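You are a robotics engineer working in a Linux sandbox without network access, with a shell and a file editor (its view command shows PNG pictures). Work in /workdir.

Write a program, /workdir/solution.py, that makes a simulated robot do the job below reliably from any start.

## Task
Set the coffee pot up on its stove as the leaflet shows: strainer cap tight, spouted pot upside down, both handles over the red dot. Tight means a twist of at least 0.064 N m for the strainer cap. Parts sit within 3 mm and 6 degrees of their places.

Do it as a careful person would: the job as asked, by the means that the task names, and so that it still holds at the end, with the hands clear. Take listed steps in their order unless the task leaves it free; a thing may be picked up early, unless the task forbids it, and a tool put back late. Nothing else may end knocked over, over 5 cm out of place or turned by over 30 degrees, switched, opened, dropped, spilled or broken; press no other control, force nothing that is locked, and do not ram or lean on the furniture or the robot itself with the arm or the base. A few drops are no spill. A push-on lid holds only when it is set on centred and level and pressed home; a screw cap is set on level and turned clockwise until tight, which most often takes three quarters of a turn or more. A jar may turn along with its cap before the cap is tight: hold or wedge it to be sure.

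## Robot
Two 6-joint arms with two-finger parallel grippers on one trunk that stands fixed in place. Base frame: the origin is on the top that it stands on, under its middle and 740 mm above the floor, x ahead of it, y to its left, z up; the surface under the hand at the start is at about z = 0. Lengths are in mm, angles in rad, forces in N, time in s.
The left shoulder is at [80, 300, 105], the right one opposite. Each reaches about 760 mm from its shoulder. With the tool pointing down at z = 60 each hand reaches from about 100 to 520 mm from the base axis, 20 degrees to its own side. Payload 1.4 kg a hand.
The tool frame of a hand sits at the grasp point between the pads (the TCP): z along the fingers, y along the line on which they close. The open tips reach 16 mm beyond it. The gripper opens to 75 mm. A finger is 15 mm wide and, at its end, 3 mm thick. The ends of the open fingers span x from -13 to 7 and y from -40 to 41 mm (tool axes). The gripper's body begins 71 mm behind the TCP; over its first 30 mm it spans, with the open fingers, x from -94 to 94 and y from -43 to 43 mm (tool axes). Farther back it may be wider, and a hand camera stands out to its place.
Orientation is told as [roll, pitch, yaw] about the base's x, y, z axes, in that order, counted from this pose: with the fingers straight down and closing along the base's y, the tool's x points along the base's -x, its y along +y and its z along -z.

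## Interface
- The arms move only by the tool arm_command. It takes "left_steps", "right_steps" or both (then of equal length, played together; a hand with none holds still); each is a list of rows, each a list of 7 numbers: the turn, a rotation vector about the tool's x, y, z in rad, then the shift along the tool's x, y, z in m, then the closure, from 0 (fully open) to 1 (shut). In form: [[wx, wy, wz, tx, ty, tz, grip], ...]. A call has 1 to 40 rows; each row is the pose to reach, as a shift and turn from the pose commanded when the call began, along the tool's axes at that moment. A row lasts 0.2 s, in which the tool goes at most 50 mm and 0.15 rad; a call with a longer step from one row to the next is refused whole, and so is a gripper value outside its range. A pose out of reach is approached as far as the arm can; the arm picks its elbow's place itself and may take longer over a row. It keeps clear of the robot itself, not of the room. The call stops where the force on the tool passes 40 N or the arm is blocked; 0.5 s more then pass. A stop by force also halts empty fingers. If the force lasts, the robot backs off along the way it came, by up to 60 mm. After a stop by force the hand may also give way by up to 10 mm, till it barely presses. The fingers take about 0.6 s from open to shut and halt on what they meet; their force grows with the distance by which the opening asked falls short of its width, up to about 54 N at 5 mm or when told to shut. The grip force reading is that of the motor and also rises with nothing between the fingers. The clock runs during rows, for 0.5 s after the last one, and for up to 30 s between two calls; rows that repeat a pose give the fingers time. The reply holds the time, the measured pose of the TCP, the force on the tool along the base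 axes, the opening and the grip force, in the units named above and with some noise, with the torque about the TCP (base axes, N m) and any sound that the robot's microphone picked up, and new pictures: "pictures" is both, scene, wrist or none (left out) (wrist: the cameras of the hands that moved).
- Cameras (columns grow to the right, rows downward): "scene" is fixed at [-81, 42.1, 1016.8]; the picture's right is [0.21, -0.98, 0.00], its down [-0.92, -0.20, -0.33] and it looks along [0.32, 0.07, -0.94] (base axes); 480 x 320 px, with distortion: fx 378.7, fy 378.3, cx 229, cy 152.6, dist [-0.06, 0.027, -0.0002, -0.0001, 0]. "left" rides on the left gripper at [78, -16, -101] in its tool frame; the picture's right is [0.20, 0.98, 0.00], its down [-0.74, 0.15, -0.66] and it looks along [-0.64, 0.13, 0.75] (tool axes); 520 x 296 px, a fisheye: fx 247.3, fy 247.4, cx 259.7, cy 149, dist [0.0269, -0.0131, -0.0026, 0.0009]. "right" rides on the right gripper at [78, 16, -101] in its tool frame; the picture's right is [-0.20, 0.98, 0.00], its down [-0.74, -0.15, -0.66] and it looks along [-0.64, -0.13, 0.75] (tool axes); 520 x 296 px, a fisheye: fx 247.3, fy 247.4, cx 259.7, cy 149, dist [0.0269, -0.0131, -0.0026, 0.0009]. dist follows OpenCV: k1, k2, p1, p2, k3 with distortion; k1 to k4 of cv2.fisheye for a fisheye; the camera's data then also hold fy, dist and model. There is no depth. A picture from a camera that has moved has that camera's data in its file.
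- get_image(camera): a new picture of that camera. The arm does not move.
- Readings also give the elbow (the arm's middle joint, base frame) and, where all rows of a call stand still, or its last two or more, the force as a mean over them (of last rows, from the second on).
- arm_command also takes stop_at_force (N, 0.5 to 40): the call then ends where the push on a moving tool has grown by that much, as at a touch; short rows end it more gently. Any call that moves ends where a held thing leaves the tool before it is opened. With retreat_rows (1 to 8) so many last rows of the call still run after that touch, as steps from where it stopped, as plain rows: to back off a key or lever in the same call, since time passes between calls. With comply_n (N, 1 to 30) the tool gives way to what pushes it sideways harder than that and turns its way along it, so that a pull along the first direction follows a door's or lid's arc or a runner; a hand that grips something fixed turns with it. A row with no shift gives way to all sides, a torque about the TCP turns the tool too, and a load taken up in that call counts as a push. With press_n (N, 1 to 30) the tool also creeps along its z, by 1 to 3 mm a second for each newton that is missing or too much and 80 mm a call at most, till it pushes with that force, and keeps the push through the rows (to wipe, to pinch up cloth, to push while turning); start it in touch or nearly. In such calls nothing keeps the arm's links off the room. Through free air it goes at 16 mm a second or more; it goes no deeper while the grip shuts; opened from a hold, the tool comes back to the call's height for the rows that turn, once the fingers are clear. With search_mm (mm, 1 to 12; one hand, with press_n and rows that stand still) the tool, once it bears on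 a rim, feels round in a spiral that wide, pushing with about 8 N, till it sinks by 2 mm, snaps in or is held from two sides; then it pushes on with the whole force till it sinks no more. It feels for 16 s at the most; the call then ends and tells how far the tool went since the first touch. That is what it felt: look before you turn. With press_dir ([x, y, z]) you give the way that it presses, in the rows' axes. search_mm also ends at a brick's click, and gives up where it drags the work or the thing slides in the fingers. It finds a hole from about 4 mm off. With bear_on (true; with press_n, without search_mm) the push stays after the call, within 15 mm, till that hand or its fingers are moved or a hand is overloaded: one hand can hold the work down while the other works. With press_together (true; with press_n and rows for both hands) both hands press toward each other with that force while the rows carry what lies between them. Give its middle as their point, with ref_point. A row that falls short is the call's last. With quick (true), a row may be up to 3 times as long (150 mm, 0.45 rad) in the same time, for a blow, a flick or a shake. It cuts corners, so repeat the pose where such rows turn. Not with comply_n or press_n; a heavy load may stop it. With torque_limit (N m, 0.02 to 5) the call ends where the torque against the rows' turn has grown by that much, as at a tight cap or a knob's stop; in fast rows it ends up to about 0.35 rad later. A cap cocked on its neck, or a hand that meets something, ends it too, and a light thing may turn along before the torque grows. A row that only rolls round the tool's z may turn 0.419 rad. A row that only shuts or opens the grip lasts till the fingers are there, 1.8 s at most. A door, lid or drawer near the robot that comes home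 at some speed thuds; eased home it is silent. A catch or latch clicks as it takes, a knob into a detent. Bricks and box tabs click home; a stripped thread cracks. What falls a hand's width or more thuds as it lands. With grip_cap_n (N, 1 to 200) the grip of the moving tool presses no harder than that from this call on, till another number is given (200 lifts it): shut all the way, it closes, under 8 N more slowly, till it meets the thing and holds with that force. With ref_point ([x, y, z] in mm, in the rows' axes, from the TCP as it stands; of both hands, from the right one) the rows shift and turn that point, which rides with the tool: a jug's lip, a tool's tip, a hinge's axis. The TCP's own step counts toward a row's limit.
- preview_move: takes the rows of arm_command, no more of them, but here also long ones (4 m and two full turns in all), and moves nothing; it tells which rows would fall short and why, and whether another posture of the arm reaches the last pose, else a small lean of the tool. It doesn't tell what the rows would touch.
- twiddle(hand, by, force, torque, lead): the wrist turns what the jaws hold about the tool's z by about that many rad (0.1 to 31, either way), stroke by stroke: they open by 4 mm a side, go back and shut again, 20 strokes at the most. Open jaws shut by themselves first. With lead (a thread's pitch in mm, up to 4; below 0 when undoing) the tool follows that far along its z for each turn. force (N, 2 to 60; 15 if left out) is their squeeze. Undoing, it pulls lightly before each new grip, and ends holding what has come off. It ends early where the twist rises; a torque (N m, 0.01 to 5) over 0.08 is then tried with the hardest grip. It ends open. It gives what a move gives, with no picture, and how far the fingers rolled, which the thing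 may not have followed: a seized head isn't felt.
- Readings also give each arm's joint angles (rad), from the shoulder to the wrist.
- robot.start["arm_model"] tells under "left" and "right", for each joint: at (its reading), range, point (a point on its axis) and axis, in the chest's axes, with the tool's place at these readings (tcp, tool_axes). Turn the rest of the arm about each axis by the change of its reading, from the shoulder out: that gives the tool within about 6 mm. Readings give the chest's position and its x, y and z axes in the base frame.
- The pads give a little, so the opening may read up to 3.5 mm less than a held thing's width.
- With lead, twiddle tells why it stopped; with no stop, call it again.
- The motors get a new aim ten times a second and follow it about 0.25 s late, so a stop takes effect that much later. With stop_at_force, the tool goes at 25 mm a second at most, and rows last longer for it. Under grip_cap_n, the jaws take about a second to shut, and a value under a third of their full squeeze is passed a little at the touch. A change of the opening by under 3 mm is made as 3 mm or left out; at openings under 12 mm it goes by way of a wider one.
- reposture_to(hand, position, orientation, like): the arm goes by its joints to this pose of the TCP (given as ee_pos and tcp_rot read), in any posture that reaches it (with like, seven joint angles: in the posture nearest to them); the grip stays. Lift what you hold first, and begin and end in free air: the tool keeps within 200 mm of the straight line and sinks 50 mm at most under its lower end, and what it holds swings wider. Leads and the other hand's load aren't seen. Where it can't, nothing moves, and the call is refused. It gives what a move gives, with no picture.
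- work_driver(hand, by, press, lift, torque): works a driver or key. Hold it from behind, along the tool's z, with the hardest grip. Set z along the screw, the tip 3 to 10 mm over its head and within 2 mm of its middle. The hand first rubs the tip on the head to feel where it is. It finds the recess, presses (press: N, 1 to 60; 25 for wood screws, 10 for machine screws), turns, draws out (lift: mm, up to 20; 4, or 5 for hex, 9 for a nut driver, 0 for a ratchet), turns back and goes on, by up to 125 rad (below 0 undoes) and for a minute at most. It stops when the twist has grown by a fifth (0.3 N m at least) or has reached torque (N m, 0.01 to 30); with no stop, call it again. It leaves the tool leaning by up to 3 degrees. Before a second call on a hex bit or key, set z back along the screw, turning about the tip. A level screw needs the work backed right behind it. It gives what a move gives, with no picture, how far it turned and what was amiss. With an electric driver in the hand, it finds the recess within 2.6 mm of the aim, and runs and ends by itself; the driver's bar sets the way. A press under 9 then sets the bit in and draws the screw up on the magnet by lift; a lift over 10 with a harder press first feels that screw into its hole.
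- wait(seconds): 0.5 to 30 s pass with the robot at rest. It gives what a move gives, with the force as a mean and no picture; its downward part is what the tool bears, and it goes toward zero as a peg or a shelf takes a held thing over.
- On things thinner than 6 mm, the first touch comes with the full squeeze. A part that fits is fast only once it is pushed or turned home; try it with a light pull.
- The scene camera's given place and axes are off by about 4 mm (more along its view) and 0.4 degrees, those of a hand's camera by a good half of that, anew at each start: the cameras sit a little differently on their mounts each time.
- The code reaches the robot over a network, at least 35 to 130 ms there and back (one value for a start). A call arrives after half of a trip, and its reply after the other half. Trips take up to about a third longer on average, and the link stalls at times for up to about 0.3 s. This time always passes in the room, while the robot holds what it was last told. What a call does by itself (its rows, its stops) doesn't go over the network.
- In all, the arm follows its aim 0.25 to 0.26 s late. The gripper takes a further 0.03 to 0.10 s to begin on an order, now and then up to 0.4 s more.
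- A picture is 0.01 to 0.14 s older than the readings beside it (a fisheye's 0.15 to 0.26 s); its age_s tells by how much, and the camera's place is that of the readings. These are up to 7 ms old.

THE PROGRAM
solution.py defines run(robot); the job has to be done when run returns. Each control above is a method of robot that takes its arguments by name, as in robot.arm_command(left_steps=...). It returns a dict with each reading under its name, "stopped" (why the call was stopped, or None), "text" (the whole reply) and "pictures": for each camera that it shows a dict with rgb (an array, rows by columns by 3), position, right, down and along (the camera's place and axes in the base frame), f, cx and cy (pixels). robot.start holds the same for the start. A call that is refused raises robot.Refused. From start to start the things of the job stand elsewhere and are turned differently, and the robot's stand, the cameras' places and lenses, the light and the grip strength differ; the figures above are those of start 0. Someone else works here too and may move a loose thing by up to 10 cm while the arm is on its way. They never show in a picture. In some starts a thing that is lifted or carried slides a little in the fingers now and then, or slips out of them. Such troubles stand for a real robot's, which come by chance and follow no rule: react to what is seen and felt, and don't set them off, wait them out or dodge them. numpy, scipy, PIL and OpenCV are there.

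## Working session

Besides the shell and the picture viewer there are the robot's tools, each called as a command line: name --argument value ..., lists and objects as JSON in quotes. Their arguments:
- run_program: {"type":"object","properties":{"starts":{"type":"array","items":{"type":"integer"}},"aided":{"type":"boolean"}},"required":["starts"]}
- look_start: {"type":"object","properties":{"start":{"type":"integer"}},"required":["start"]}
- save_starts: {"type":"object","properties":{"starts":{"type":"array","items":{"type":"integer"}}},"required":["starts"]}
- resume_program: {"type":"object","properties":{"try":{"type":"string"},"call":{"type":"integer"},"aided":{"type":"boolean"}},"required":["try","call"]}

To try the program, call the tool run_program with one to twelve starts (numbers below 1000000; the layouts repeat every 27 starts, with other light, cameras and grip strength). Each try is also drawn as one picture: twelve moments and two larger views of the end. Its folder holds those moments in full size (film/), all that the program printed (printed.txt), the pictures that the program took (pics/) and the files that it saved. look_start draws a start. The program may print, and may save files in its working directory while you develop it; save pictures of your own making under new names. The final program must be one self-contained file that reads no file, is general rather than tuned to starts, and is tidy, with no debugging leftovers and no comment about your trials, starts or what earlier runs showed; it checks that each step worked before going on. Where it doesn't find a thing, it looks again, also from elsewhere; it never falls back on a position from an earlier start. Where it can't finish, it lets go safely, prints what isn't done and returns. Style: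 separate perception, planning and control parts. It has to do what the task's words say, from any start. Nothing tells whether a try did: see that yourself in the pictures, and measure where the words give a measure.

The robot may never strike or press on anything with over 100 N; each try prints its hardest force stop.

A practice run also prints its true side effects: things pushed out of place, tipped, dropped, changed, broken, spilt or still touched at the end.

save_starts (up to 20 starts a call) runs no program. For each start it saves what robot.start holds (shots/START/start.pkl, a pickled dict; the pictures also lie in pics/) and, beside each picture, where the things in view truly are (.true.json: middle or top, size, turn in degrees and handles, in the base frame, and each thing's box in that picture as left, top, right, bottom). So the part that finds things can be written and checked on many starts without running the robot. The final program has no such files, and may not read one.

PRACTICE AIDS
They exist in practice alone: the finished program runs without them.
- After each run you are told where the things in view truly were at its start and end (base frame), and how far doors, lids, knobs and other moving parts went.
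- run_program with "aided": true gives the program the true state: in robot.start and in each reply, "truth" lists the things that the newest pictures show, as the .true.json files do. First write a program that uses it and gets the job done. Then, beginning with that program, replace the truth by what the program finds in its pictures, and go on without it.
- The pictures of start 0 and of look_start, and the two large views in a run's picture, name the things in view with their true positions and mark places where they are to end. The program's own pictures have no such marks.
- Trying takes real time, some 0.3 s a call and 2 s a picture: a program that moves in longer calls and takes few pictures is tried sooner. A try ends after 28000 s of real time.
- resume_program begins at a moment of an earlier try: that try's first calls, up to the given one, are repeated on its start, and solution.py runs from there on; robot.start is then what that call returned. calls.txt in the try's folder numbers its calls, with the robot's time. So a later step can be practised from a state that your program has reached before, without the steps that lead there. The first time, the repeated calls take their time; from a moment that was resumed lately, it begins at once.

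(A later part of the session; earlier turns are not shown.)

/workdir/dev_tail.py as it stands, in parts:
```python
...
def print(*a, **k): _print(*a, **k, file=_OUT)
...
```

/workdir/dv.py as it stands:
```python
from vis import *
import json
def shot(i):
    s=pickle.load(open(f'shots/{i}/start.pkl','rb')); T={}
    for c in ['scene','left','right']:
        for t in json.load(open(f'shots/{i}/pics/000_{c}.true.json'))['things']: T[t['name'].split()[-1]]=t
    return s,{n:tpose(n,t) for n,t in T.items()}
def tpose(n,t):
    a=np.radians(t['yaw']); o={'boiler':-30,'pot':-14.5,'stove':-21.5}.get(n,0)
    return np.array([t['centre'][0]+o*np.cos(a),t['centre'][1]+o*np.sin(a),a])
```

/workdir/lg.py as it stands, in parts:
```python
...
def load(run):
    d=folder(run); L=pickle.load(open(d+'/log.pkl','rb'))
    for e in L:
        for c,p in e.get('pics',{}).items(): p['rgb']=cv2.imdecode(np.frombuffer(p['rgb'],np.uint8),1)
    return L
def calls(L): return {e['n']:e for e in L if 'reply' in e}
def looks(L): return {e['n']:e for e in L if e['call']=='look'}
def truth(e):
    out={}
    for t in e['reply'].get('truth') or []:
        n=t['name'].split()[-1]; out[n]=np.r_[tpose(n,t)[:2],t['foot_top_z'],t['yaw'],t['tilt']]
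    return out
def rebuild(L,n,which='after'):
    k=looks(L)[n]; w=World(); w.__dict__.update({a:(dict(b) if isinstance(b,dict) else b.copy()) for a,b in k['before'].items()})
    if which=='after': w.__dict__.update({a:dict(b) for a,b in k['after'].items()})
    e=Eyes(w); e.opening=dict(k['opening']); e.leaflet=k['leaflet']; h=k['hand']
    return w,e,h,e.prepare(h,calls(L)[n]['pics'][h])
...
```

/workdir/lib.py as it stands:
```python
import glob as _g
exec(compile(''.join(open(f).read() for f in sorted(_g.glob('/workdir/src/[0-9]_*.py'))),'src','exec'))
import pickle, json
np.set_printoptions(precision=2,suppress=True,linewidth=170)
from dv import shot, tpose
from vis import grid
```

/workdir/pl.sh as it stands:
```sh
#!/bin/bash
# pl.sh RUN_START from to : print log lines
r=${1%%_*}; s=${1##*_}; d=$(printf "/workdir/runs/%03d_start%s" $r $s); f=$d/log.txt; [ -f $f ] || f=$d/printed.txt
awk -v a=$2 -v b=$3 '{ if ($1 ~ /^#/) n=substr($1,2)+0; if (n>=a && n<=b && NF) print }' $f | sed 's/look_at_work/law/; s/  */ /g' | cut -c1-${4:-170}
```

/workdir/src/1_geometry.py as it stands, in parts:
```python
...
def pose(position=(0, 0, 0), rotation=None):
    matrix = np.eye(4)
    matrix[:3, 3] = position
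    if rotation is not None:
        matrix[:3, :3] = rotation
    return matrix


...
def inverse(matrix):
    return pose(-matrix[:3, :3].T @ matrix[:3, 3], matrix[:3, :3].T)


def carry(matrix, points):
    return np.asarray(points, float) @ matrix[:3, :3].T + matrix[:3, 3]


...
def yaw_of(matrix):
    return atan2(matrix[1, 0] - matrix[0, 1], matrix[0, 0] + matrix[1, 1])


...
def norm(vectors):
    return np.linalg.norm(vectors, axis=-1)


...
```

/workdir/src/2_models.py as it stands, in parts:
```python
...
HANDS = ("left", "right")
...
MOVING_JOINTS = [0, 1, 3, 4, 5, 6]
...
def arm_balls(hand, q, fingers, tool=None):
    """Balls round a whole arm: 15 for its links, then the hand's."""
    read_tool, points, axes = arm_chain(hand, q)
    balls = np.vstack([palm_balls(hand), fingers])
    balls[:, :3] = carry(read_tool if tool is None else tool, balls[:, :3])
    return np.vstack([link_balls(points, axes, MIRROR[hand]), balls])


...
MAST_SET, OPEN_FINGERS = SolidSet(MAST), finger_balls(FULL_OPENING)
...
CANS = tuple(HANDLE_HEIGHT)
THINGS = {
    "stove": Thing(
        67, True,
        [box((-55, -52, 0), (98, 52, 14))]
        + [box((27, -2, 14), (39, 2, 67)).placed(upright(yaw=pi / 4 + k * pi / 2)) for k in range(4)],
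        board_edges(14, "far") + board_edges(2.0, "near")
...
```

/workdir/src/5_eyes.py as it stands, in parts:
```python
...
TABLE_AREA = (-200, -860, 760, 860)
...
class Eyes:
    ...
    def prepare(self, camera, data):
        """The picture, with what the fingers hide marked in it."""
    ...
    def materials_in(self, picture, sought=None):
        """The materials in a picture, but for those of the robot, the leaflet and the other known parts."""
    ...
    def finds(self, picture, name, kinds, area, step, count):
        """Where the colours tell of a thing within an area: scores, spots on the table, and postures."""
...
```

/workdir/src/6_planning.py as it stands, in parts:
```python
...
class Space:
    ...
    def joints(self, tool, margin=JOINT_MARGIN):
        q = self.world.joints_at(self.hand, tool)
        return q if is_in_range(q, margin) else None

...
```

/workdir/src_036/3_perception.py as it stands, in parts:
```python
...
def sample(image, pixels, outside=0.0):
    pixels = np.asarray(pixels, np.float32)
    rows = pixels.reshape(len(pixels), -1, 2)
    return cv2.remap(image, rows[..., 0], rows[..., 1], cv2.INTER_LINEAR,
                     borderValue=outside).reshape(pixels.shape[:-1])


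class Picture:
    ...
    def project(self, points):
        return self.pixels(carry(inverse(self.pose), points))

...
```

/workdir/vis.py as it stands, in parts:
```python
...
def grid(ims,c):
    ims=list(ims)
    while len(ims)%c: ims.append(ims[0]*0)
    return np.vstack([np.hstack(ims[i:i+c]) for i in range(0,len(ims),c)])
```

```bash
cd /workdir && ./pl.sh 39_48 1 32 150; echo ...; ./pl.sh 39_48 255 285 200
```

```text
#6 sightings l stove | sto 0.97/118/2 sto 0.24/135/3 sto 0.32/110/4 
#7 sightings l stove | sto 0.93/138/2 
#8 calibrate l stove | sto 0.97/128/1 
#9 calibrate l stove | sto 0.95/141/1 
#10 calibrate l stove | sto 0.92/132/2 
#11 sightings l burner | bur 1.00/32/1 sto 0.96/104/6 
#12 sightings l burner | bur 1.00/32/2 sto 0.96/23/1 
#13 sightings l basket | bas 0.89/85/1 sto 0.99/96/1 
#14 sightings l basket | bas 0.96/85/2 bur 1.00/32/0 
#15 sightings l cap | cap 0.98/64/0 bur 1.00/10/1 bas 0.97/88/0 
#17 calibrate r stove | sto 0.97/135/4 sto 0.29/100/8 sto 0.22/127/6 bas 0.86/64/0 
#18 calibrate r stove | sto 0.93/115/1 bur 0.97/32/0 bas 0.97/91/0 
#20 calibrate r stove | sto 0.96/120/2 bur 0.89/19/0 
#21 sightings r cap | cap 0.83/64/0 sto 0.92/25/2 bur 0.91/32/0 bas 0.91/92/0 
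#23 sightings l pot | pot 0.95/80/4 bur 1.00/25/0 bas 0.97/77/0 
#24 sightings l pot | pot 0.85/75/8 
#26 sightings r boiler | boi 0.79/88/1 
#27 sightings r boiler | boi 0.72/88/6 sto 0.97/88/2 
#27 checkpoint the burner in its ring
#29 check l burner | bur 1.00/32/1 sto 0.87/132/3 bas 0.76/59/2 pot 0.97/88/1 
#30 check l burner | bur 1.00/32/4 sto 0.79/110/1 bas 0.59/70/2 pot 0.83/24/0 
#31 check l burner | bur 1.00/32/0 sto 0.78/89/1 bas 0.65/65/0 pot 0.71/24/0 
...
#255 law l boiler,stove | sto 0.96/46/0 cap 1.00/35/0 pot 0.96/25/0 NOT SEEN {'boiler'} MISS [-0.4 1. 1.2] y0.1 t1.9 true [ 0.8 1.4 -2. ] y1 t2
#256 law l boiler,stove | sto 0.98/45/0 cap 1.00/35/0 pot 1.00/24/0 NOT SEEN {'boiler'} MISS [-0.2 0.7 1.6] y-0.1 t1.9 true [-0.3 0.5 -1. ] y1 t2
#257 law l boiler,stove | sto 0.98/45/0 cap 1.00/35/0 pot 0.96/23/0 NOT SEEN {'boiler'} MISS [-0.1 -0.2 0.4] y-0.2 t2.0 true [ 0.6 -0.6 -2. ] y1 t2
#260 leave_on_stove l boiler | boi 1.00/16/0 sto 0.94/48/0 bas 1.00/17/2 cap 0.82/64/0 MISS [-0.6 -0.4 -0. ] y0.2 t-0.1 true [-1.4 -0.4 0. ] y1 t0
#260 checkpoint the pot on top
#262 check r pot | pot 0.48/67/4 pot 0.84/66/7 boi 0.29/24/0 
#262 TROUBLE ('the pot has been moved',) check<reach_for<take<bring<place<work
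Setback: the pot has been moved
#262 checkpoint the pot on top
#264 check l pot | pot 0.98/64/0 
#265 check l pot | pot 0.98/64/2 
#266 check l pot | pot 0.74/63/1 
#267 home_in l pot | pot 0.81/61/1 
#269 grip l pot | pot 0.91/35/1 
#270 lift l pot | pot 1.00/36/1 
#270 checkpoint pot held left lean 0.52 merit 33
#271 law l pot | pot 0.94/36/1 cap 1.00/22/0 MISS [-3.8 0.5 46.8] y-0.2 t0.7 true [-3.6 0.2 45. ] y168 t1
#272 law l pot | pot 0.80/36/0 sto 0.92/13/0 bas 0.80/13/0 MISS [-1.9 0.6 24.2] y-0.3 t0.7 true [-2.6 0. 23. ] y168 t1
#273 law l pot | pot 0.80/36/0 sto 1.00/12/0 bas 0.80/13/0 MISS [-0.2 0. 21.4] y0.1 t0.1 true [-0.5 0.8 20. ] y168 t0
#274 law l pot | pot 0.80/36/0 sto 0.92/12/0 bas 0.80/12/0 MISS [-0.1 0.4 12.8] y-0.2 t0.3 true [-0.6 -0.2 12. ] y168 t1
#275 law l pot | pot 0.80/36/0 sto 1.00/14/0 bas 0.80/12/1 MISS [-0.2 -0.5 7.2] y0.0 t0.1 true [-0.6 -0.2 6. ] y168 t0
#276 law l pot | pot 0.80/36/0 sto 1.00/14/0 MISS [ 0.8 -0.3 0.2] y0.0 t0.4 true [-0.6 -0.2 0. ] y168 t0
#279 leave_on_stove l pot | pot 1.00/64/1 MISS [ 0.3 -0.1 0.1] y0.0 t0.0 true [-0.6 -0.2 0. ] y168 t0
#280 checkpoint the pot's handle over the dot
#281 straighten l pot | pot 0.75/88/1 pot 0.75/88/1 sto 0.92/74/6 boi 1.00/24/2 bas 0.00/13/0 MISS [-0.5 -0.9 0.3] y-2.5 t0.1 true [-0.6 -0.2 0. ] y168 t0
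#282 straighten l pot | pot 0.74/88/1 pot 0.75/88/0 sto 0.93/76/0 boi 1.00/24/0 bas 0.00/13/0 MISS [-0.6 -1. 0.3] y-2.7 t0.1 true [-0.6 -0.2 0. ] y168 t0
FINAL bur 0.9/16/y-0/t0 boi 1.5/56/y1/t0 bas 1.7/66/y-0/t0 cap 1.7/124/y-0/t0 pot 2.3/119/y168/t0 calls 283
END []
```

```bash
cd /workdir && python3 lg.py 39_48 262,265,266,267,270,271,280,281,282 1 t
```

```text
262 {'stove': [153.0, 67.0, 0.0, 67.0, 7.0, 0.0], 'burner': [152.0, 68.0, 16.0, 40.0, 1.0, 0.0], 'boiler': [151.0, 67.0, 56.0, 116.0, 8.0, 0.0], 'basket': [151.0, 67.0, 66.0, 134.0, -126.0, 0.0], 'pot': [367.0, -123.0, 0.0, 60.0, 96.0, 0.0], 'cap': [151.0, 67.0, 124.0, 137.0, -30.0, 0.0]}
265 {'stove': [153.0, 67.0, 0.0, 67.0, 7.0, 0.0], 'burner': [152.0, 68.0, 16.0, 40.0, 1.0, 0.0], 'boiler': [151.0, 67.0, 56.0, 116.0, 8.0, 0.0], 'basket': [151.0, 67.0, 66.0, 134.0, -126.0, 0.0], 'pot': [367.0, -123.0, 0.0, 60.0, 96.0, 0.0], 'cap': [151.0, 67.0, 124.0, 137.0, -30.0, 0.0]}
266 {'stove': [153.0, 67.0, 0.0, 67.0, 7.0, 0.0], 'burner': [152.0, 68.0, 16.0, 40.0, 1.0, 0.0], 'boiler': [151.0, 67.0, 56.0, 116.0, 8.0, 0.0], 'basket': [151.0, 67.0, 66.0, 134.0, -126.0, 0.0], 'pot': [367.0, -123.0, 0.0, 60.0, 96.0, 0.0], 'cap': [151.0, 67.0, 124.0, 137.0, -30.0, 0.0]}
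267 {'stove': [153.0, 67.0, 0.0, 67.0, 7.0, 0.0], 'burner': [152.0, 68.0, 16.0, 40.0, 1.0, 0.0], 'boiler': [151.0, 67.0, 56.0, 116.0, 8.0, 0.0], 'basket': [151.0, 67.0, 66.0, 134.0, -126.0, 0.0], 'pot': [367.0, -123.0, 0.0, 60.0, 96.0, 0.0], 'cap': [151.0, 67.0, 124.0, 137.0, -30.0, 0.0]}
270 {'stove': [153.0, 67.0, 0.0, 67.0, 7.0, 0.0], 'burner': [152.0, 68.0, 16.0, 40.0, 1.0, 0.0], 'boiler': [151.0, 67.0, 56.0, 116.0, 8.0, 0.0], 'basket': [151.0, 67.0, 66.0, 134.0, -126.0, 0.0], 'pot': [365.0, -121.0, 20.0, 82.0, 96.0, 1.0], 'cap': [151.0, 67.0, 124.0, 137.0, -30.0, 0.0]}
271 {'stove': [153.0, 67.0, 0.0, 67.0, 7.0, 0.0], 'burner': [152.0, 68.0, 16.0, 40.0, 1.0, 0.0], 'boiler': [151.0, 67.0, 56.0, 116.0, 8.0, 0.0], 'basket': [151.0, 67.0, 66.0, 134.0, -126.0, 0.0], 'pot': [147.0, 67.0, 164.0, 227.0, 175.0, 1.0], 'cap': [151.0, 67.0, 124.0, 137.0, -30.0, 0.0]}
280 {'stove': [153.0, 67.0, 0.0, 67.0, 7.0, 0.0], 'burner': [152.0, 68.0, 16.0, 40.0, 1.0, 0.0], 'boiler': [151.0, 67.0, 56.0, 116.0, 8.0, 0.0], 'basket': [151.0, 67.0, 66.0, 134.0, -126.0, 0.0], 'pot': [150.0, 67.0, 119.0, 179.0, 175.0, 0.0], 'cap': [151.0, 67.0, 124.0, 137.0, -30.0, 0.0]}
281 {'stove': [153.0, 67.0, 0.0, 67.0, 7.0, 0.0], 'burner': [152.0, 68.0, 16.0, 40.0, 1.0, 0.0], 'boiler': [151.0, 67.0, 56.0, 116.0, 8.0, 0.0], 'basket': [151.0, 67.0, 66.0, 134.0, -126.0, 0.0], 'pot': [150.0, 67.0, 119.0, 179.0, 175.0, 0.0], 'cap': [151.0, 67.0, 124.0, 137.0, -30.0, 0.0]}
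282 {'stove': [153.0, 67.0, 0.0, 67.0, 7.0, 0.0], 'burner': [152.0, 68.0, 16.0, 40.0, 1.0, 0.0], 'boiler': [151.0, 67.0, 56.0, 116.0, 8.0, 0.0], 'basket': [151.0, 67.0, 66.0, 134.0, -126.0, 0.0], 'pot': [150.0, 67.0, 119.0, 179.0, 175.0, 0.0], 'cap': [151.0, 67.0, 124.0, 137.0, -30.0, 0.0]}
```

View /workdir/v/a.png

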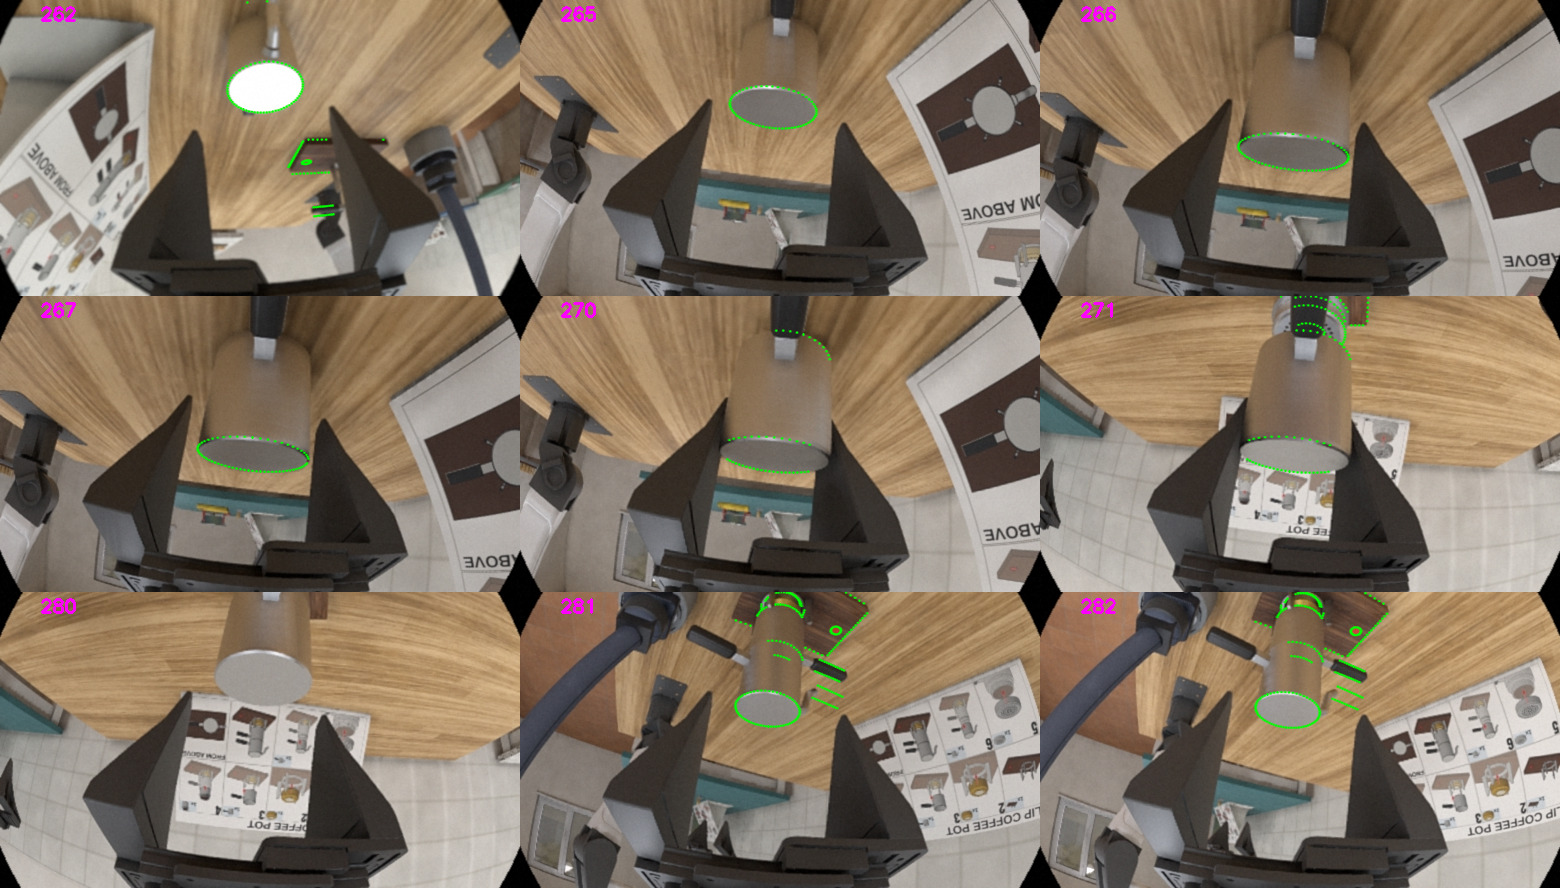

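```bash
cd /workdir && ./pl.sh 39_49 1 88 130; ./pl.sh 39_51 1 62 130
```

```text
#7 sightings l stove | sto 0.96/116/2 sto 0.32/115/3 sto 0.36/109/4 
#8 sightings l stove | sto 0.98/134/2 
#9 calibrate l stove | sto 0.98/93/0 
#10 calibrate l stove | sto 0.95/132/3 
#11 calibrate l stove | sto 0.93/142/1 
#12 sightings l boiler | boi 0.77/88/2 boi 0.25/24/2 
#13 sightings l boiler | boi 0.68/88/1 
#14 sightings l basket | bas 0.79/90/0 
#15 sightings l basket | bas 0.94/89/6 
#16 sightings l cap | cap 0.81/64/1 sto 0.91/47/0 
#17 sightings l cap | cap 0.88/64/2 sto 0.88/16/0 bas 0.98/43/0 
#19 sightings l burner | bur 1.00/32/1 sto 0.92/95/1 cap 0.69/13/1 
#20 sightings l burner | bur 0.47/32/0 bur 0.35/32/2 bas 0.96/92/0 cap 0.80/25/1 NOT SEEN {'burner'} 
#21 sightings l burner | bur 1.00/32/0 sto 0.94/63/0 cap 0.75/64/2 
#27 scan_spot l | sto 0.96/115/0 boi 0.85/88/3 cap 1.00/64/0 
#29 scan_spot r | 
#30 scan_spot r | 
#31 scan_spot r | 
#33 scan_spot r | 
#34 scan_spot r | 
#35 scan_spot r | 
#37 scan_spot r | 
#39 scan_spot r | 
#41 scan_spot l | bur 1.00/32/2 
#42 scan_spot l | bas 0.92/90/1 
#42 TROUBLE ('could not find the pot',) complete<work<run<run<run<<module>
Setback: could not find the pot
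#51 scan_spot r | 
#53 scan_spot r | 
#55 scan_spot l | sto 0.97/130/0 bur 1.00/32/1 boi 0.77/88/1 
#56 scan_spot l | sto 1.00/20/0 boi 0.73/88/0 
#58 scan_spot r | 
#60 scan_spot l | 
#62 scan_spot l | 
#64 scan_spot l | 
#66 STOP/SOUND stopped in row 16 (right hand): the arm was blocked (forearm on something outside); the commanded pose is now the m
#66 TROUBLE ('the right arm was stopped: stopped in row 16 (right hand): the arm was blocked (forearm on something outside); the c
Setback: the right arm was stopped: stopped in row 16 (right hand): the arm was blocked (forearm on something outside); the comman
#76 scan_spot l | sto 0.83/30/0 bur 1.00/32/1 bas 1.00/23/0 cap 0.96/46/0 
#77 sightings l pot | pot 0.81/85/6 bur 1.00/32/0 bas 0.96/93/0 cap 0.92/26/1 
#78 sightings l pot | pot 0.68/88/4 
#80 calibrate r stove | sto 0.96/139/2 sto 0.28/109/2 sto 0.22/135/7 bur 0.94/32/2 
#81 calibrate r stove | sto 0.96/105/4 bas 0.91/92/1 cap 0.94/64/0 pot 0.98/45/0 
#82 calibrate r stove | sto 0.98/130/4 bur 1.00/32/0 cap 0.77/44/1 pot 1.00/30/3 
#82 checkpoint the burner in its ring
#84 check l burner | bur 1.00/32/0 sto 1.00/12/0 boi 0.98/64/0 cap 0.94/64/0 
#85 check l burner | bur 1.00/32/1 boi 1.00/47/0 cap 0.67/64/0 
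#86 check l burner | bur 1.00/32/0 boi 0.74/43/0 cap 0.62/64/0 
#87 home_in l burner | bur 1.00/32/0 boi 0.82/42/0 cap 0.53/64/0 
#6 sightings l stove | sto 0.99/112/4 
#7 sightings l stove | sto 0.96/138/3 
#14 scan_spot r | 
#15 calibrate r stove | sto 0.96/128/2 sto 0.33/110/5 sto 0.26/125/2 
#16 calibrate r stove | sto 0.94/131/1 
#17 calibrate r stove | sto 0.96/135/1 
#18 sightings r burner | bur 1.00/32/0 sto 0.91/35/0 
#19 sightings r burner | bur 1.00/32/0 sto 0.99/128/1 
#20 scan_spot r | sto 1.00/80/0 bur 0.88/32/1 
#21 sightings r boiler | boi 0.74/88/7 boi 0.43/41/3 sto 0.94/64/0 bur 1.00/18/1 
#22 sightings r boiler | boi 0.71/86/0 sto 1.00/71/1 bur 0.88/32/1 
#24 scan_spot l | sto 0.99/120/2 bur 1.00/32/1 boi 0.66/88/2 
#25 calibrate l stove | sto 0.97/138/0 bur 0.65/17/0 boi 0.87/24/1 
#26 calibrate l stove | sto 0.99/134/1 boi 0.00/24/0 boi 0.00/24/0 
#27 calibrate l stove | sto 0.96/139/0 bur 0.94/32/1 boi 0.61/79/0 
#28 sightings l basket | bas 0.96/89/0 sto 0.99/91/0 bur 1.00/32/1 
#29 sightings l basket | bas 0.95/88/2 sto 1.00/41/4 bur 1.00/32/0 
#30 sightings l cap | cap 0.88/64/1 cap 0.52/60/2 sto 0.94/52/0 bur 0.75/32/1 bas 0.98/54/1 
#31 sightings l cap | cap 1.00/64/0 bas 0.96/23/0 
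#32 scan_spot l | bur 0.94/32/1 cap 0.98/64/0 
#33 scan_spot l | sto 1.00/122/0 bas 0.86/90/2 cap 0.92/64/0 
#35 scan_spot r | bur 1.00/32/0 cap 0.83/64/1 
#36 scan_spot r | sto 0.99/72/0 bur 1.00/32/1 boi 0.79/79/0 
#37 scan_spot r | bur 1.00/32/0 
#39 scan_spot l | bur 1.00/32/0 cap 1.00/64/0 
#41 scan_spot l | boi 0.60/88/2 
#43 scan_spot r | sto 0.97/109/0 boi 0.73/76/1 
#45 scan_spot l | sto 0.99/139/0 
#45 TROUBLE ('could not find the pot',) complete<work<run<run<run<<module>
Setback: could not find the pot
#55 scan_spot r | bas 1.00/10/0 
#57 sightings l pot | pot 0.92/88/5 sto 0.95/40/0 bas 0.96/90/1 
#58 sightings l pot | pot 0.89/82/2 cap 0.84/64/2 
#58 checkpoint the burner in its ring
#60 check r burner | bur 1.00/32/0 cap 0.98/55/1 
#61 check r burner | bur 1.00/32/0 cap 1.00/24/0 
#62 check r burner | bur 1.00/32/1 
```

```bash
cd /workdir && cat > sc.py <<'E'
# sheet of scene pictures: sc.py RUN_START:n ...
from lg import *
ims=[]
for a in sys.argv[1:]:
    r,n=a.split(':'); L=load(r); c=[e for e in L if 'pics' in e and 'scene' in e['pics'] and e['n']>=int(n)][0]
    im=cv2.resize(c['pics']['scene']['rgb'][...,::-1],None,fx=1.6,fy=1.6,interpolation=cv2.INTER_CUBIC).copy(); cv2.putText(im,'%s #%d'%(r,c['n']),(10,20),0,.6,(255,0,255),2); ims.append(im)
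cv2.imwrite('v/a.png',grid(ims,2))
E
python3 sc.py 39_49:1 39_49:20 39_51:1 39_51:20
```

```text
(no output)
```

View /workdir/v/a.png

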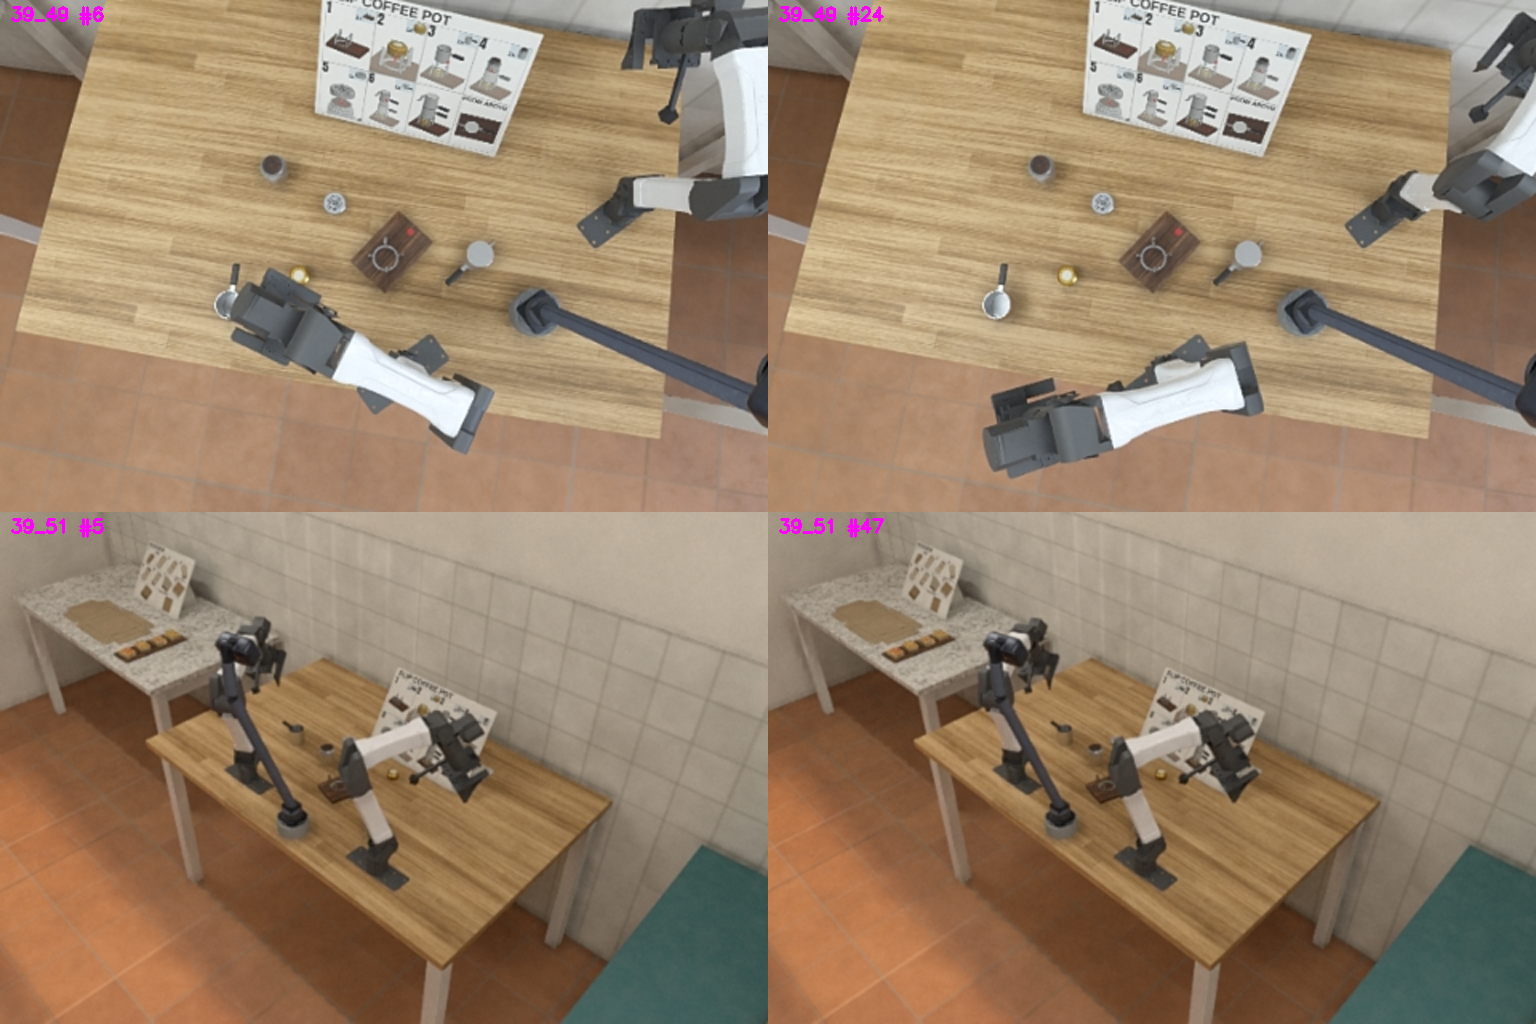

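```bash
cd /workdir && cat lib.py | head -30; cat > t_s49.py <<'E'
from lg import *
run=sys.argv[1]; L=load(run); C=calls(L); K=looks(L)
T=None
for e in L:
    if 'reply' in e and e['reply'].get('truth'):
        t=truth(e)
        if 'pot' in t: T=t['pot']; break
print('true',T)
for e in L:
    if e['n']>int(sys.argv[2]): break
    if 'pics' not in e or not (e['where'].startswith('scan')): continue
    cam=list(e['pics'])[0]
    if cam=='scene':
        k=min(K,key=lambda k:abs(k-e['n'])); w,ey,h,_=rebuild(L,k)
        for h in HANDS: w.joints[h]=np.array(C[max(n for n in C if n<=e['n'] and h+'_joint angles' in C[n]['reply'])]['reply'][h+'_joint angles'])[MOVING_JOINTS]
        p=ey.prepare('scene',e['pics']['scene']); area=TABLE_AREA
    else:
        if e['n'] not in K: continue
        w,ey,h,p=rebuild(L,e['n']); area=TABLE_AREA
    w.parent.pop('pot',None)
    f=sorted(ey.finds(p,'pot',CANS,area,4,5),key=lambda f:-f[0])
    near=[x for x in f if norm(x[1][:2,3]-T[:2])<40]
    px=p.project(np.array([T[0],T[1],60.]))
    print(e['n'],cam,'cam',p.pose[:3,3].round(0),'px',px.round(0),'best %.2f'%f[0][0],f[0][1][:2,3],'near',[(round(x[0],2),x[1][:2,3].tolist(),round(np.degrees(yaw_of(x[1])))) for x in near])
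E
python3 t_s49.py 39_49 77; python3 t_s49.py 39_51 57
```

```text
import glob as _g
exec(compile(''.join(open(f).read() for f in sorted(_g.glob('/workdir/src/[0-9]_*.py'))),'src','exec'))
import pickle, json
np.set_printoptions(precision=2,suppress=True,linewidth=170)
from dv import shot, tpose
from vis import grid
true [167.516  26.579   0.     60.     96.      0.   ]
6 scene cam [ 165.  317. 1165.] px [299. 158.] best 0.35 [388. 508.] near []
18 scene cam [ 165.  317. 1165.] px [299. 158.] best 0.37 [388. 504.] near []
24 scene cam [ 165.  317. 1165.] px [299. 158.] best 0.37 [388. 504.] near []
25 scene cam [ 165.  317. 1165.] px [299. 158.] best 0.37 [388. 504.] near []
27 left cam [ 94. 181. 239.] px [226. 159.] best 0.14 [116. -24.] near []
29 right cam [ 118. -124.  240.] px [306. 145.] best 0.15 [204. 212.] near []
30 right cam [249. -99. 259.] px [ 409. -155.] best 0.19 [400. 140.] near []
31 right cam [ 236. -399.  163.] px [-999. -999.] best 0.18 [ 316. -260.] near []
33 right cam [  18. -241.  259.] px [109. 143.] best 0.55 [380. 196.] near []
34 right cam [302. -34. 216.] px [-999. -999.] best 0.13 [540. 224.] near []
35 right cam [ 176. -146.  174.] px [-999. -999.] best 0.16 [268.  44.] near []
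37 right cam [121.  17. 204.] px [ 117. -162.] best 0.17 [448. 432.] near []
39 right cam [  83. -362.  220.] px [-999. -999.] best 0.22 [ -64. -272.] near []
41 left cam [ 44. 373. 239.] px [-999. -999.] best 0.25 [392. 508.] near []
42 left cam [414. 136. 215.] px [-999. -999.] best 0.13 [756. 168.] near []
44 scene cam [ 165.  317. 1165.] px [299. 158.] best 0.33 [388. 508.] near []
45 scene cam [ 165.  317. 1165.] px [299. 158.] best 0.34 [388. 504.] near []
48 scene cam [ 165.  317. 1165.] px [299. 158.] best 0.36 [388. 504.] near []
49 scene cam [ 165.  317. 1165.] px [299. 158.] best 0.38 [388. 504.] near []
51 right cam [  76. -401.  241.] px [-999. -999.] best 0.11 [  80. -396.] near []
53 right cam [ 176. -268.  175.] px [-999. -999.] best 0.18 [ 308. -196.] near []
55 left cam [127. 233. 240.] px [ 92. 121.] best 0.33 [388. 508.] near []
56 left cam [ 18. 243. 256.] px [419. 118.] best 0.15 [-160.   12.] near []
58 right cam [ 123. -478.  240.] px [-999. -999.] best 0.11 [ 200. -464.] near []
60 left cam [124. 479. 239.] px [-999. -999.] best 0.25 [384. 508.] near []
62 left cam [122.   7. 163.] px [-999. -999.] best 0.17 [  76. -148.] near []
64 left cam [195. -72. 123.] px [-999. -999.] best 0.11 [ 120. -232.] near []
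69 scene cam [ 165.  317. 1165.] px [299. 158.] best 0.34 [392. 504.] near []
70 scene cam [ 165.  317. 1165.] px [299. 158.] best 0.34 [392. 504.] near []
73 scene cam [ 165.  317. 1165.] px [299. 158.] best 0.38 [388. 504.] near []
74 scene cam [ 165.  317. 1165.] px [299. 158.] best 0.38 [388. 504.] near []
76 left cam [261. 296. 239.] px [-999. -999.] best 0.44 [384. 504.] near []
true [ 162.571 -192.468    0.      60.      31.       0.   ]
5 scene cam [ -950. -1217.  1423.] px [237. 191.] best 0.37 [376. 156.] near []
8 scene cam [ -950. -1217.  1423.] px [237. 191.] best 0.26 [456. 452.] near []
11 scene cam [ -950. -1217.  1423.] px [237. 191.] best 0.29 [384. 164.] near []
12 scene cam [ -950. -1217.  1423.] px [237. 191.] best 0.29 [384. 164.] near []
14 right cam [ 225. -138.  212.] px [-999. -999.] best 0.38 [300. 176.] near []
20 right cam [ 145. -195.  238.] px [247.  -8.] best 0.54 [ 164. -192.] near [(0.54, [164.0, -192.0], 32), (0.39, [160.0, -192.0], 32)]
24 left cam [160. 195. 211.] px [ 29. 135.] best 0.35 [312. 340.] near []
32 left cam [318. 187. 211.] px [-999. -999.] best 0.14 [712. 160.] near []
33 left cam [135. 282. 211.] px [184. 226.] best 0.19 [ 156. -144.] near []
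35 right cam [ 344. -155.  213.] px [-999. -999.] best 0.13 [ 468. -236.] near []
36 right cam [ 124. -247.  240.] px [314.  44.] best 0.18 [316. 340.] near []
37 right cam [ 353. -233.  213.] px [-999. -999.] best 0.12 [ 376. -160.] near []
39 left cam [310. 146. 176.] px [-999. -999.] best 0.13 [428. 116.] near []
41 left cam [ 88.  -7. 162.] px [292. 100.] best 0.17 [ 292. -332.] near []
43 right cam [ 107. -199.  241.] px [210.  33.] best 0.16 [ 288. -120.] near []
45 left cam [104. 215. 212.] px [364. 217.] best 0.21 [ 144. -140.] near []
47 scene cam [ -950. -1217.  1423.] px [237. 191.] best 0.29 [348. 116.] near []
48 scene cam [ -950. -1217.  1423.] px [237. 191.] best 0.29 [348. 116.] near []
51 scene cam [ -950. -1217.  1423.] px [237. 191.] best 0.21 [-40.   8.] near []
52 scene cam [ -950. -1217.  1423.] px [237. 191.] best 0.21 [-44.   4.] near []
55 right cam [206.  89. 207.] px [-999. -999.] best 0.66 [316. 352.] near []
```

```bash
cd /workdir && cat > t_s50.py <<'E'
from lg import *
ims=[]
for run,ns in (('39_49',(24,41,55,60,76)),('39_51',(11,24,32,55))):
  L=load(run); C=calls(L); K=looks(L)
  T=[truth(e)['boiler'] for e in L if 'reply' in e and e['reply'].get('truth') and 'boiler' in truth(e)][0]
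  for n in ns:
    e=C[n]; cam=list(e['pics'])[0]
    k=min(K,key=lambda k:abs(k-n)); w,ey,h,p=rebuild(L,k)
    if cam=='scene':
        for h in HANDS: w.joints[h]=np.array(C[max(m for m in C if m<=n and h+'_joint angles' in C[m]['reply'])]['reply'][h+'_joint angles'])[MOVING_JOINTS]
        p=ey.prepare('scene',e['pics']['scene'])
    w.parent.pop('pot',None)
    M=ey.materials_in(p,'pot')
    f=max(ey.finds(p,'pot',['boiler'],(T[0]-30,T[1]-30,T[0]+30,T[1]+30),4,1),key=lambda f:f[0])
    print(run,n,'%.2f'%f[0],[(m,round(float(sample(M[m],p.project(carry(f[1],pts))).mean()),2)) for m,pts in THINGS['boiler'].patches])
    u=p.project(carry(f[1],(20,0,50))); r=60 if cam!='scene' else 25
    for src in (e['pics'][cam]['rgb'][...,::-1].copy(),cv2.cvtColor(((M['metal']+1)*127).astype(np.uint8),cv2.COLOR_GRAY2BGR)):
        im=cv2.resize(cv2.getRectSubPix(src,(2*r,2*r),tuple(map(float,u))),(260,260),interpolation=cv2.INTER_CUBIC)
        for m,pts in THINGS['boiler'].patches:
            for q in p.project(carry(f[1],pts)): cv2.circle(im,tuple(int(x) for x in (q-u+r)*130/r),2,{'metal':(255,0,0),'wood':(0,255,0),'black':(0,0,255)}[m],-1)
        cv2.putText(im,'%s %d'%(run,n),(5,15),0,.5,(255,0,255),1); ims.append(im)
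cv2.imwrite('v/a.png',grid(ims,6))
E
python3 t_s50.py
```

```text
39_49 24 0.34 [('metal', 0.97), ('wood', 0.98), ('black', 0.29), ('wood', 1.0)]
39_49 41 0.26 [('metal', 0.0), ('wood', 0.07), ('black', 1.0), ('wood', 0.96)]
39_49 55 0.33 [('metal', 0.2), ('wood', 0.15), ('black', 0.93), ('wood', 0.92)]
39_49 60 0.12 [('metal', 0.14), ('wood', 0.43), ('black', 0.0), ('wood', 0.4)]
39_49 76 0.31 [('metal', 0.75), ('wood', 0.96), ('black', 0.25), ('wood', 0.2)]
39_51 11 0.10 [('metal', -0.26), ('wood', 0.9), ('black', 0.14), ('wood', 1.0)]
39_51 24 0.18 [('metal', 0.21), ('wood', 0.38), ('black', -0.19), ('wood', 0.81)]
39_51 32 0.09 [('metal', 0.0), ('wood', 0.23), ('black', 0.0), ('wood', 0.6)]
39_51 55 0.65 [('metal', 0.96), ('wood', 0.98), ('black', 0.59), ('wood', 0.91)]
```

View /workdir/v/a.png

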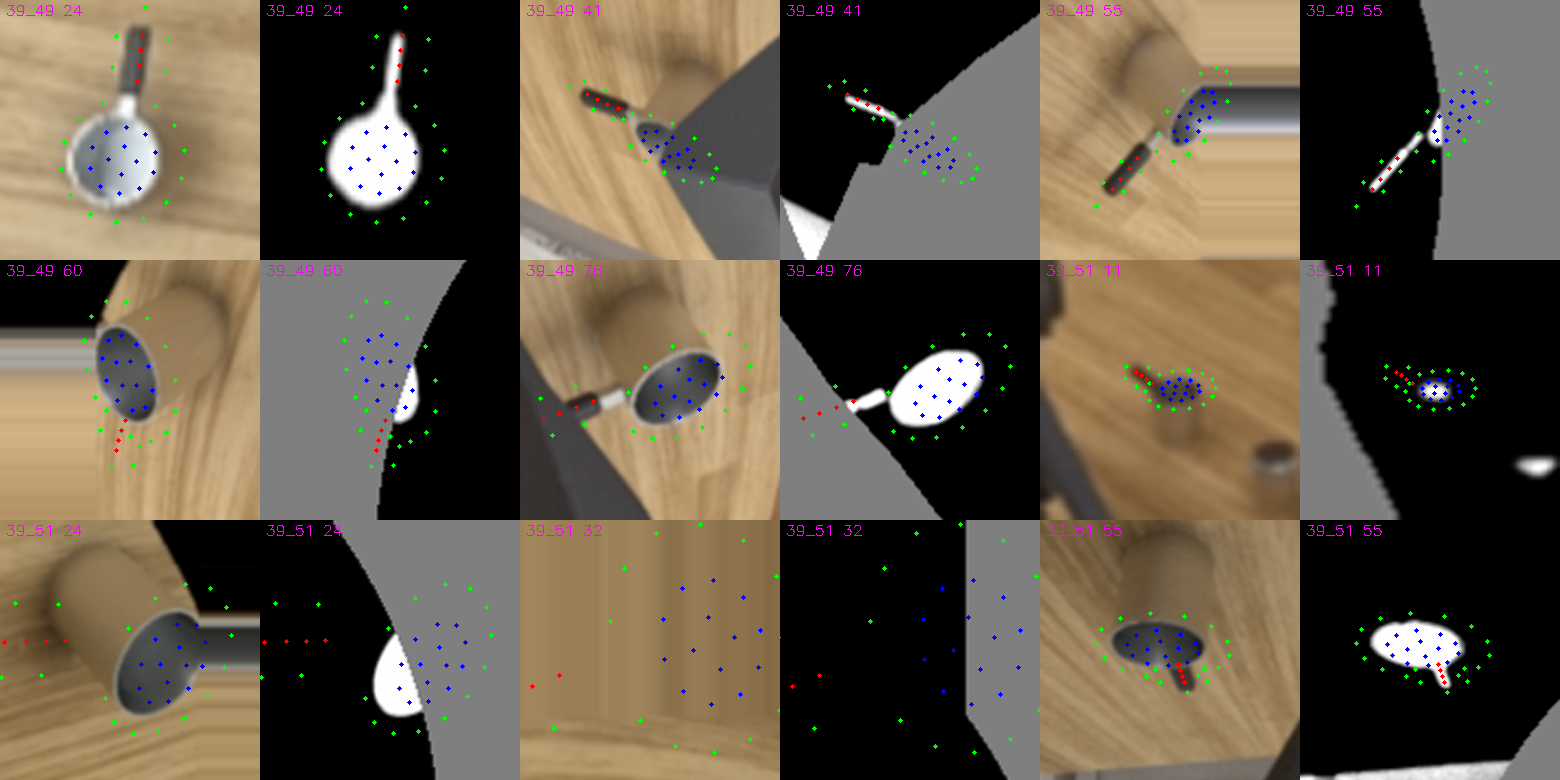

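```bash
cd /workdir && cat > t_w49.py <<'E'
from lg import *
L=load('39_49'); C=calls(L); K=looks(L)
w,ey,h,p=rebuild(L,64); lf=ey.leaflet
for n in (65,66,67):
    r=C[n]['reply']; print(n,C[n]['where'],r['text'][:200].replace('\n',' | '))
    for hand in HANDS:
        q=np.array(r[hand+'_joint angles'])[MOVING_JOINTS]; b=arm_balls(hand,q,OPEN_FINGERS); l=carry(inverse(lf),b[:,:3]); k=(l[:,1]+b[:,3]).argmax()
        print('  ',hand,r[hand+'_ee_pos'],q.round(2),'deepest ball',k,l[k].round(0),'depth %.0f'%(l[k,1]+b[k,3]), 'links depth',(l[:15,1]+b[:15,3]).round(0))
E
python3 t_w49.py; ls runs/039_start49/film | head -20
```

```text
65 scan_spot<searches<complete time_s: 233.4 | left_ee_pos: [270.6, 413.2, 234.8] | left_tcp_rot: [-0.028, -0.51, 0.534] | left_wrist_force: [0.6, 2.8, 2.1] | left_wrist_torque: [-0.02, 0.02, -0.05] | left_gripper_width: 74.9 | left_gripper_fo
   left [270.6, 413.2, 234.8] [-0.51 -0.33  1.69  1.28  1.56  0.02] deepest ball 108 [-143. -505.  338.] depth -492 links depth [-561. -564. -567. -570. -574. -577. -567. -570. -571. -565. -558. -548. -532. -534. -523.]
   right [266.7, -412.3, 234.0] [-0.5  -0.34  1.69  1.29  1.57  0.01] deepest ball 98 [453. 128. 320.] depth 141 links depth [ -86. -102. -119. -135. -151. -168. -158. -145. -115.  -79.  -41.   -1.   45.   70.  117.]
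66 scan_spot<searches<complete time_s: 237.7 | left_ee_pos: [270.6, 413.4, 234.7] | left_tcp_rot: [-0.03, -0.51, 0.536] | left_wrist_force: [-0.2, -0.2, 0.5] | left_wrist_torque: [0.01, 0.01, -0.04] | left_gripper_width: 74.9 | left_gripper_fo
   left [270.6, 413.4, 234.7] [-0.51 -0.33  1.69  1.28  1.55  0.02] deepest ball 108 [-143. -505.  339.] depth -492 links depth [-561. -564. -567. -570. -573. -577. -567. -570. -571. -565. -558. -548. -533. -534. -523.]
   right [248.3, -626.6, 154.4] [-1.08  0.25  1.42  1.14  1.4  -0.45] deepest ball 108 [608. 288. 250.] depth 301 links depth [-85. -72. -59. -46. -33. -20. -10.  20.  53.  93. 134. 177. 226. 242. 295.]
67 searches<complete<work time_s: 238.7 | left_ee_pos: [270.5, 413.5, 234.7] | left_tcp_rot: [-0.03, -0.51, 0.536] | left_wrist_force: [0.3, 0.4, 0.8] | left_wrist_torque: [0.02, -0.04, 0.0] | left_gripper_width: 74.9 | left_gripper_force
   left [270.5, 413.5, 234.7] [-0.51 -0.33  1.69  1.28  1.55  0.02] deepest ball 108 [-143. -505.  339.] depth -492 links depth [-561. -564. -567. -570. -573. -577. -567. -570. -571. -565. -558. -548. -533. -534. -523.]
   right [247.7, -626.4, 154.2] [-1.08  0.25  1.42  1.14  1.4  -0.45] deepest ball 108 [609. 287. 250.] depth 301 links depth [-85. -72. -59. -46. -33. -20. -10.  20.  53.  93. 134. 177. 226. 242. 295.]
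00_0s.png
01_37s.png
02_74s.png
03_122s.png
04_161s.png
05_233s.png
06_279s.png
07_428s.png
08_504s.png
09_592s.png
10_733s.png
11_811s.png
```

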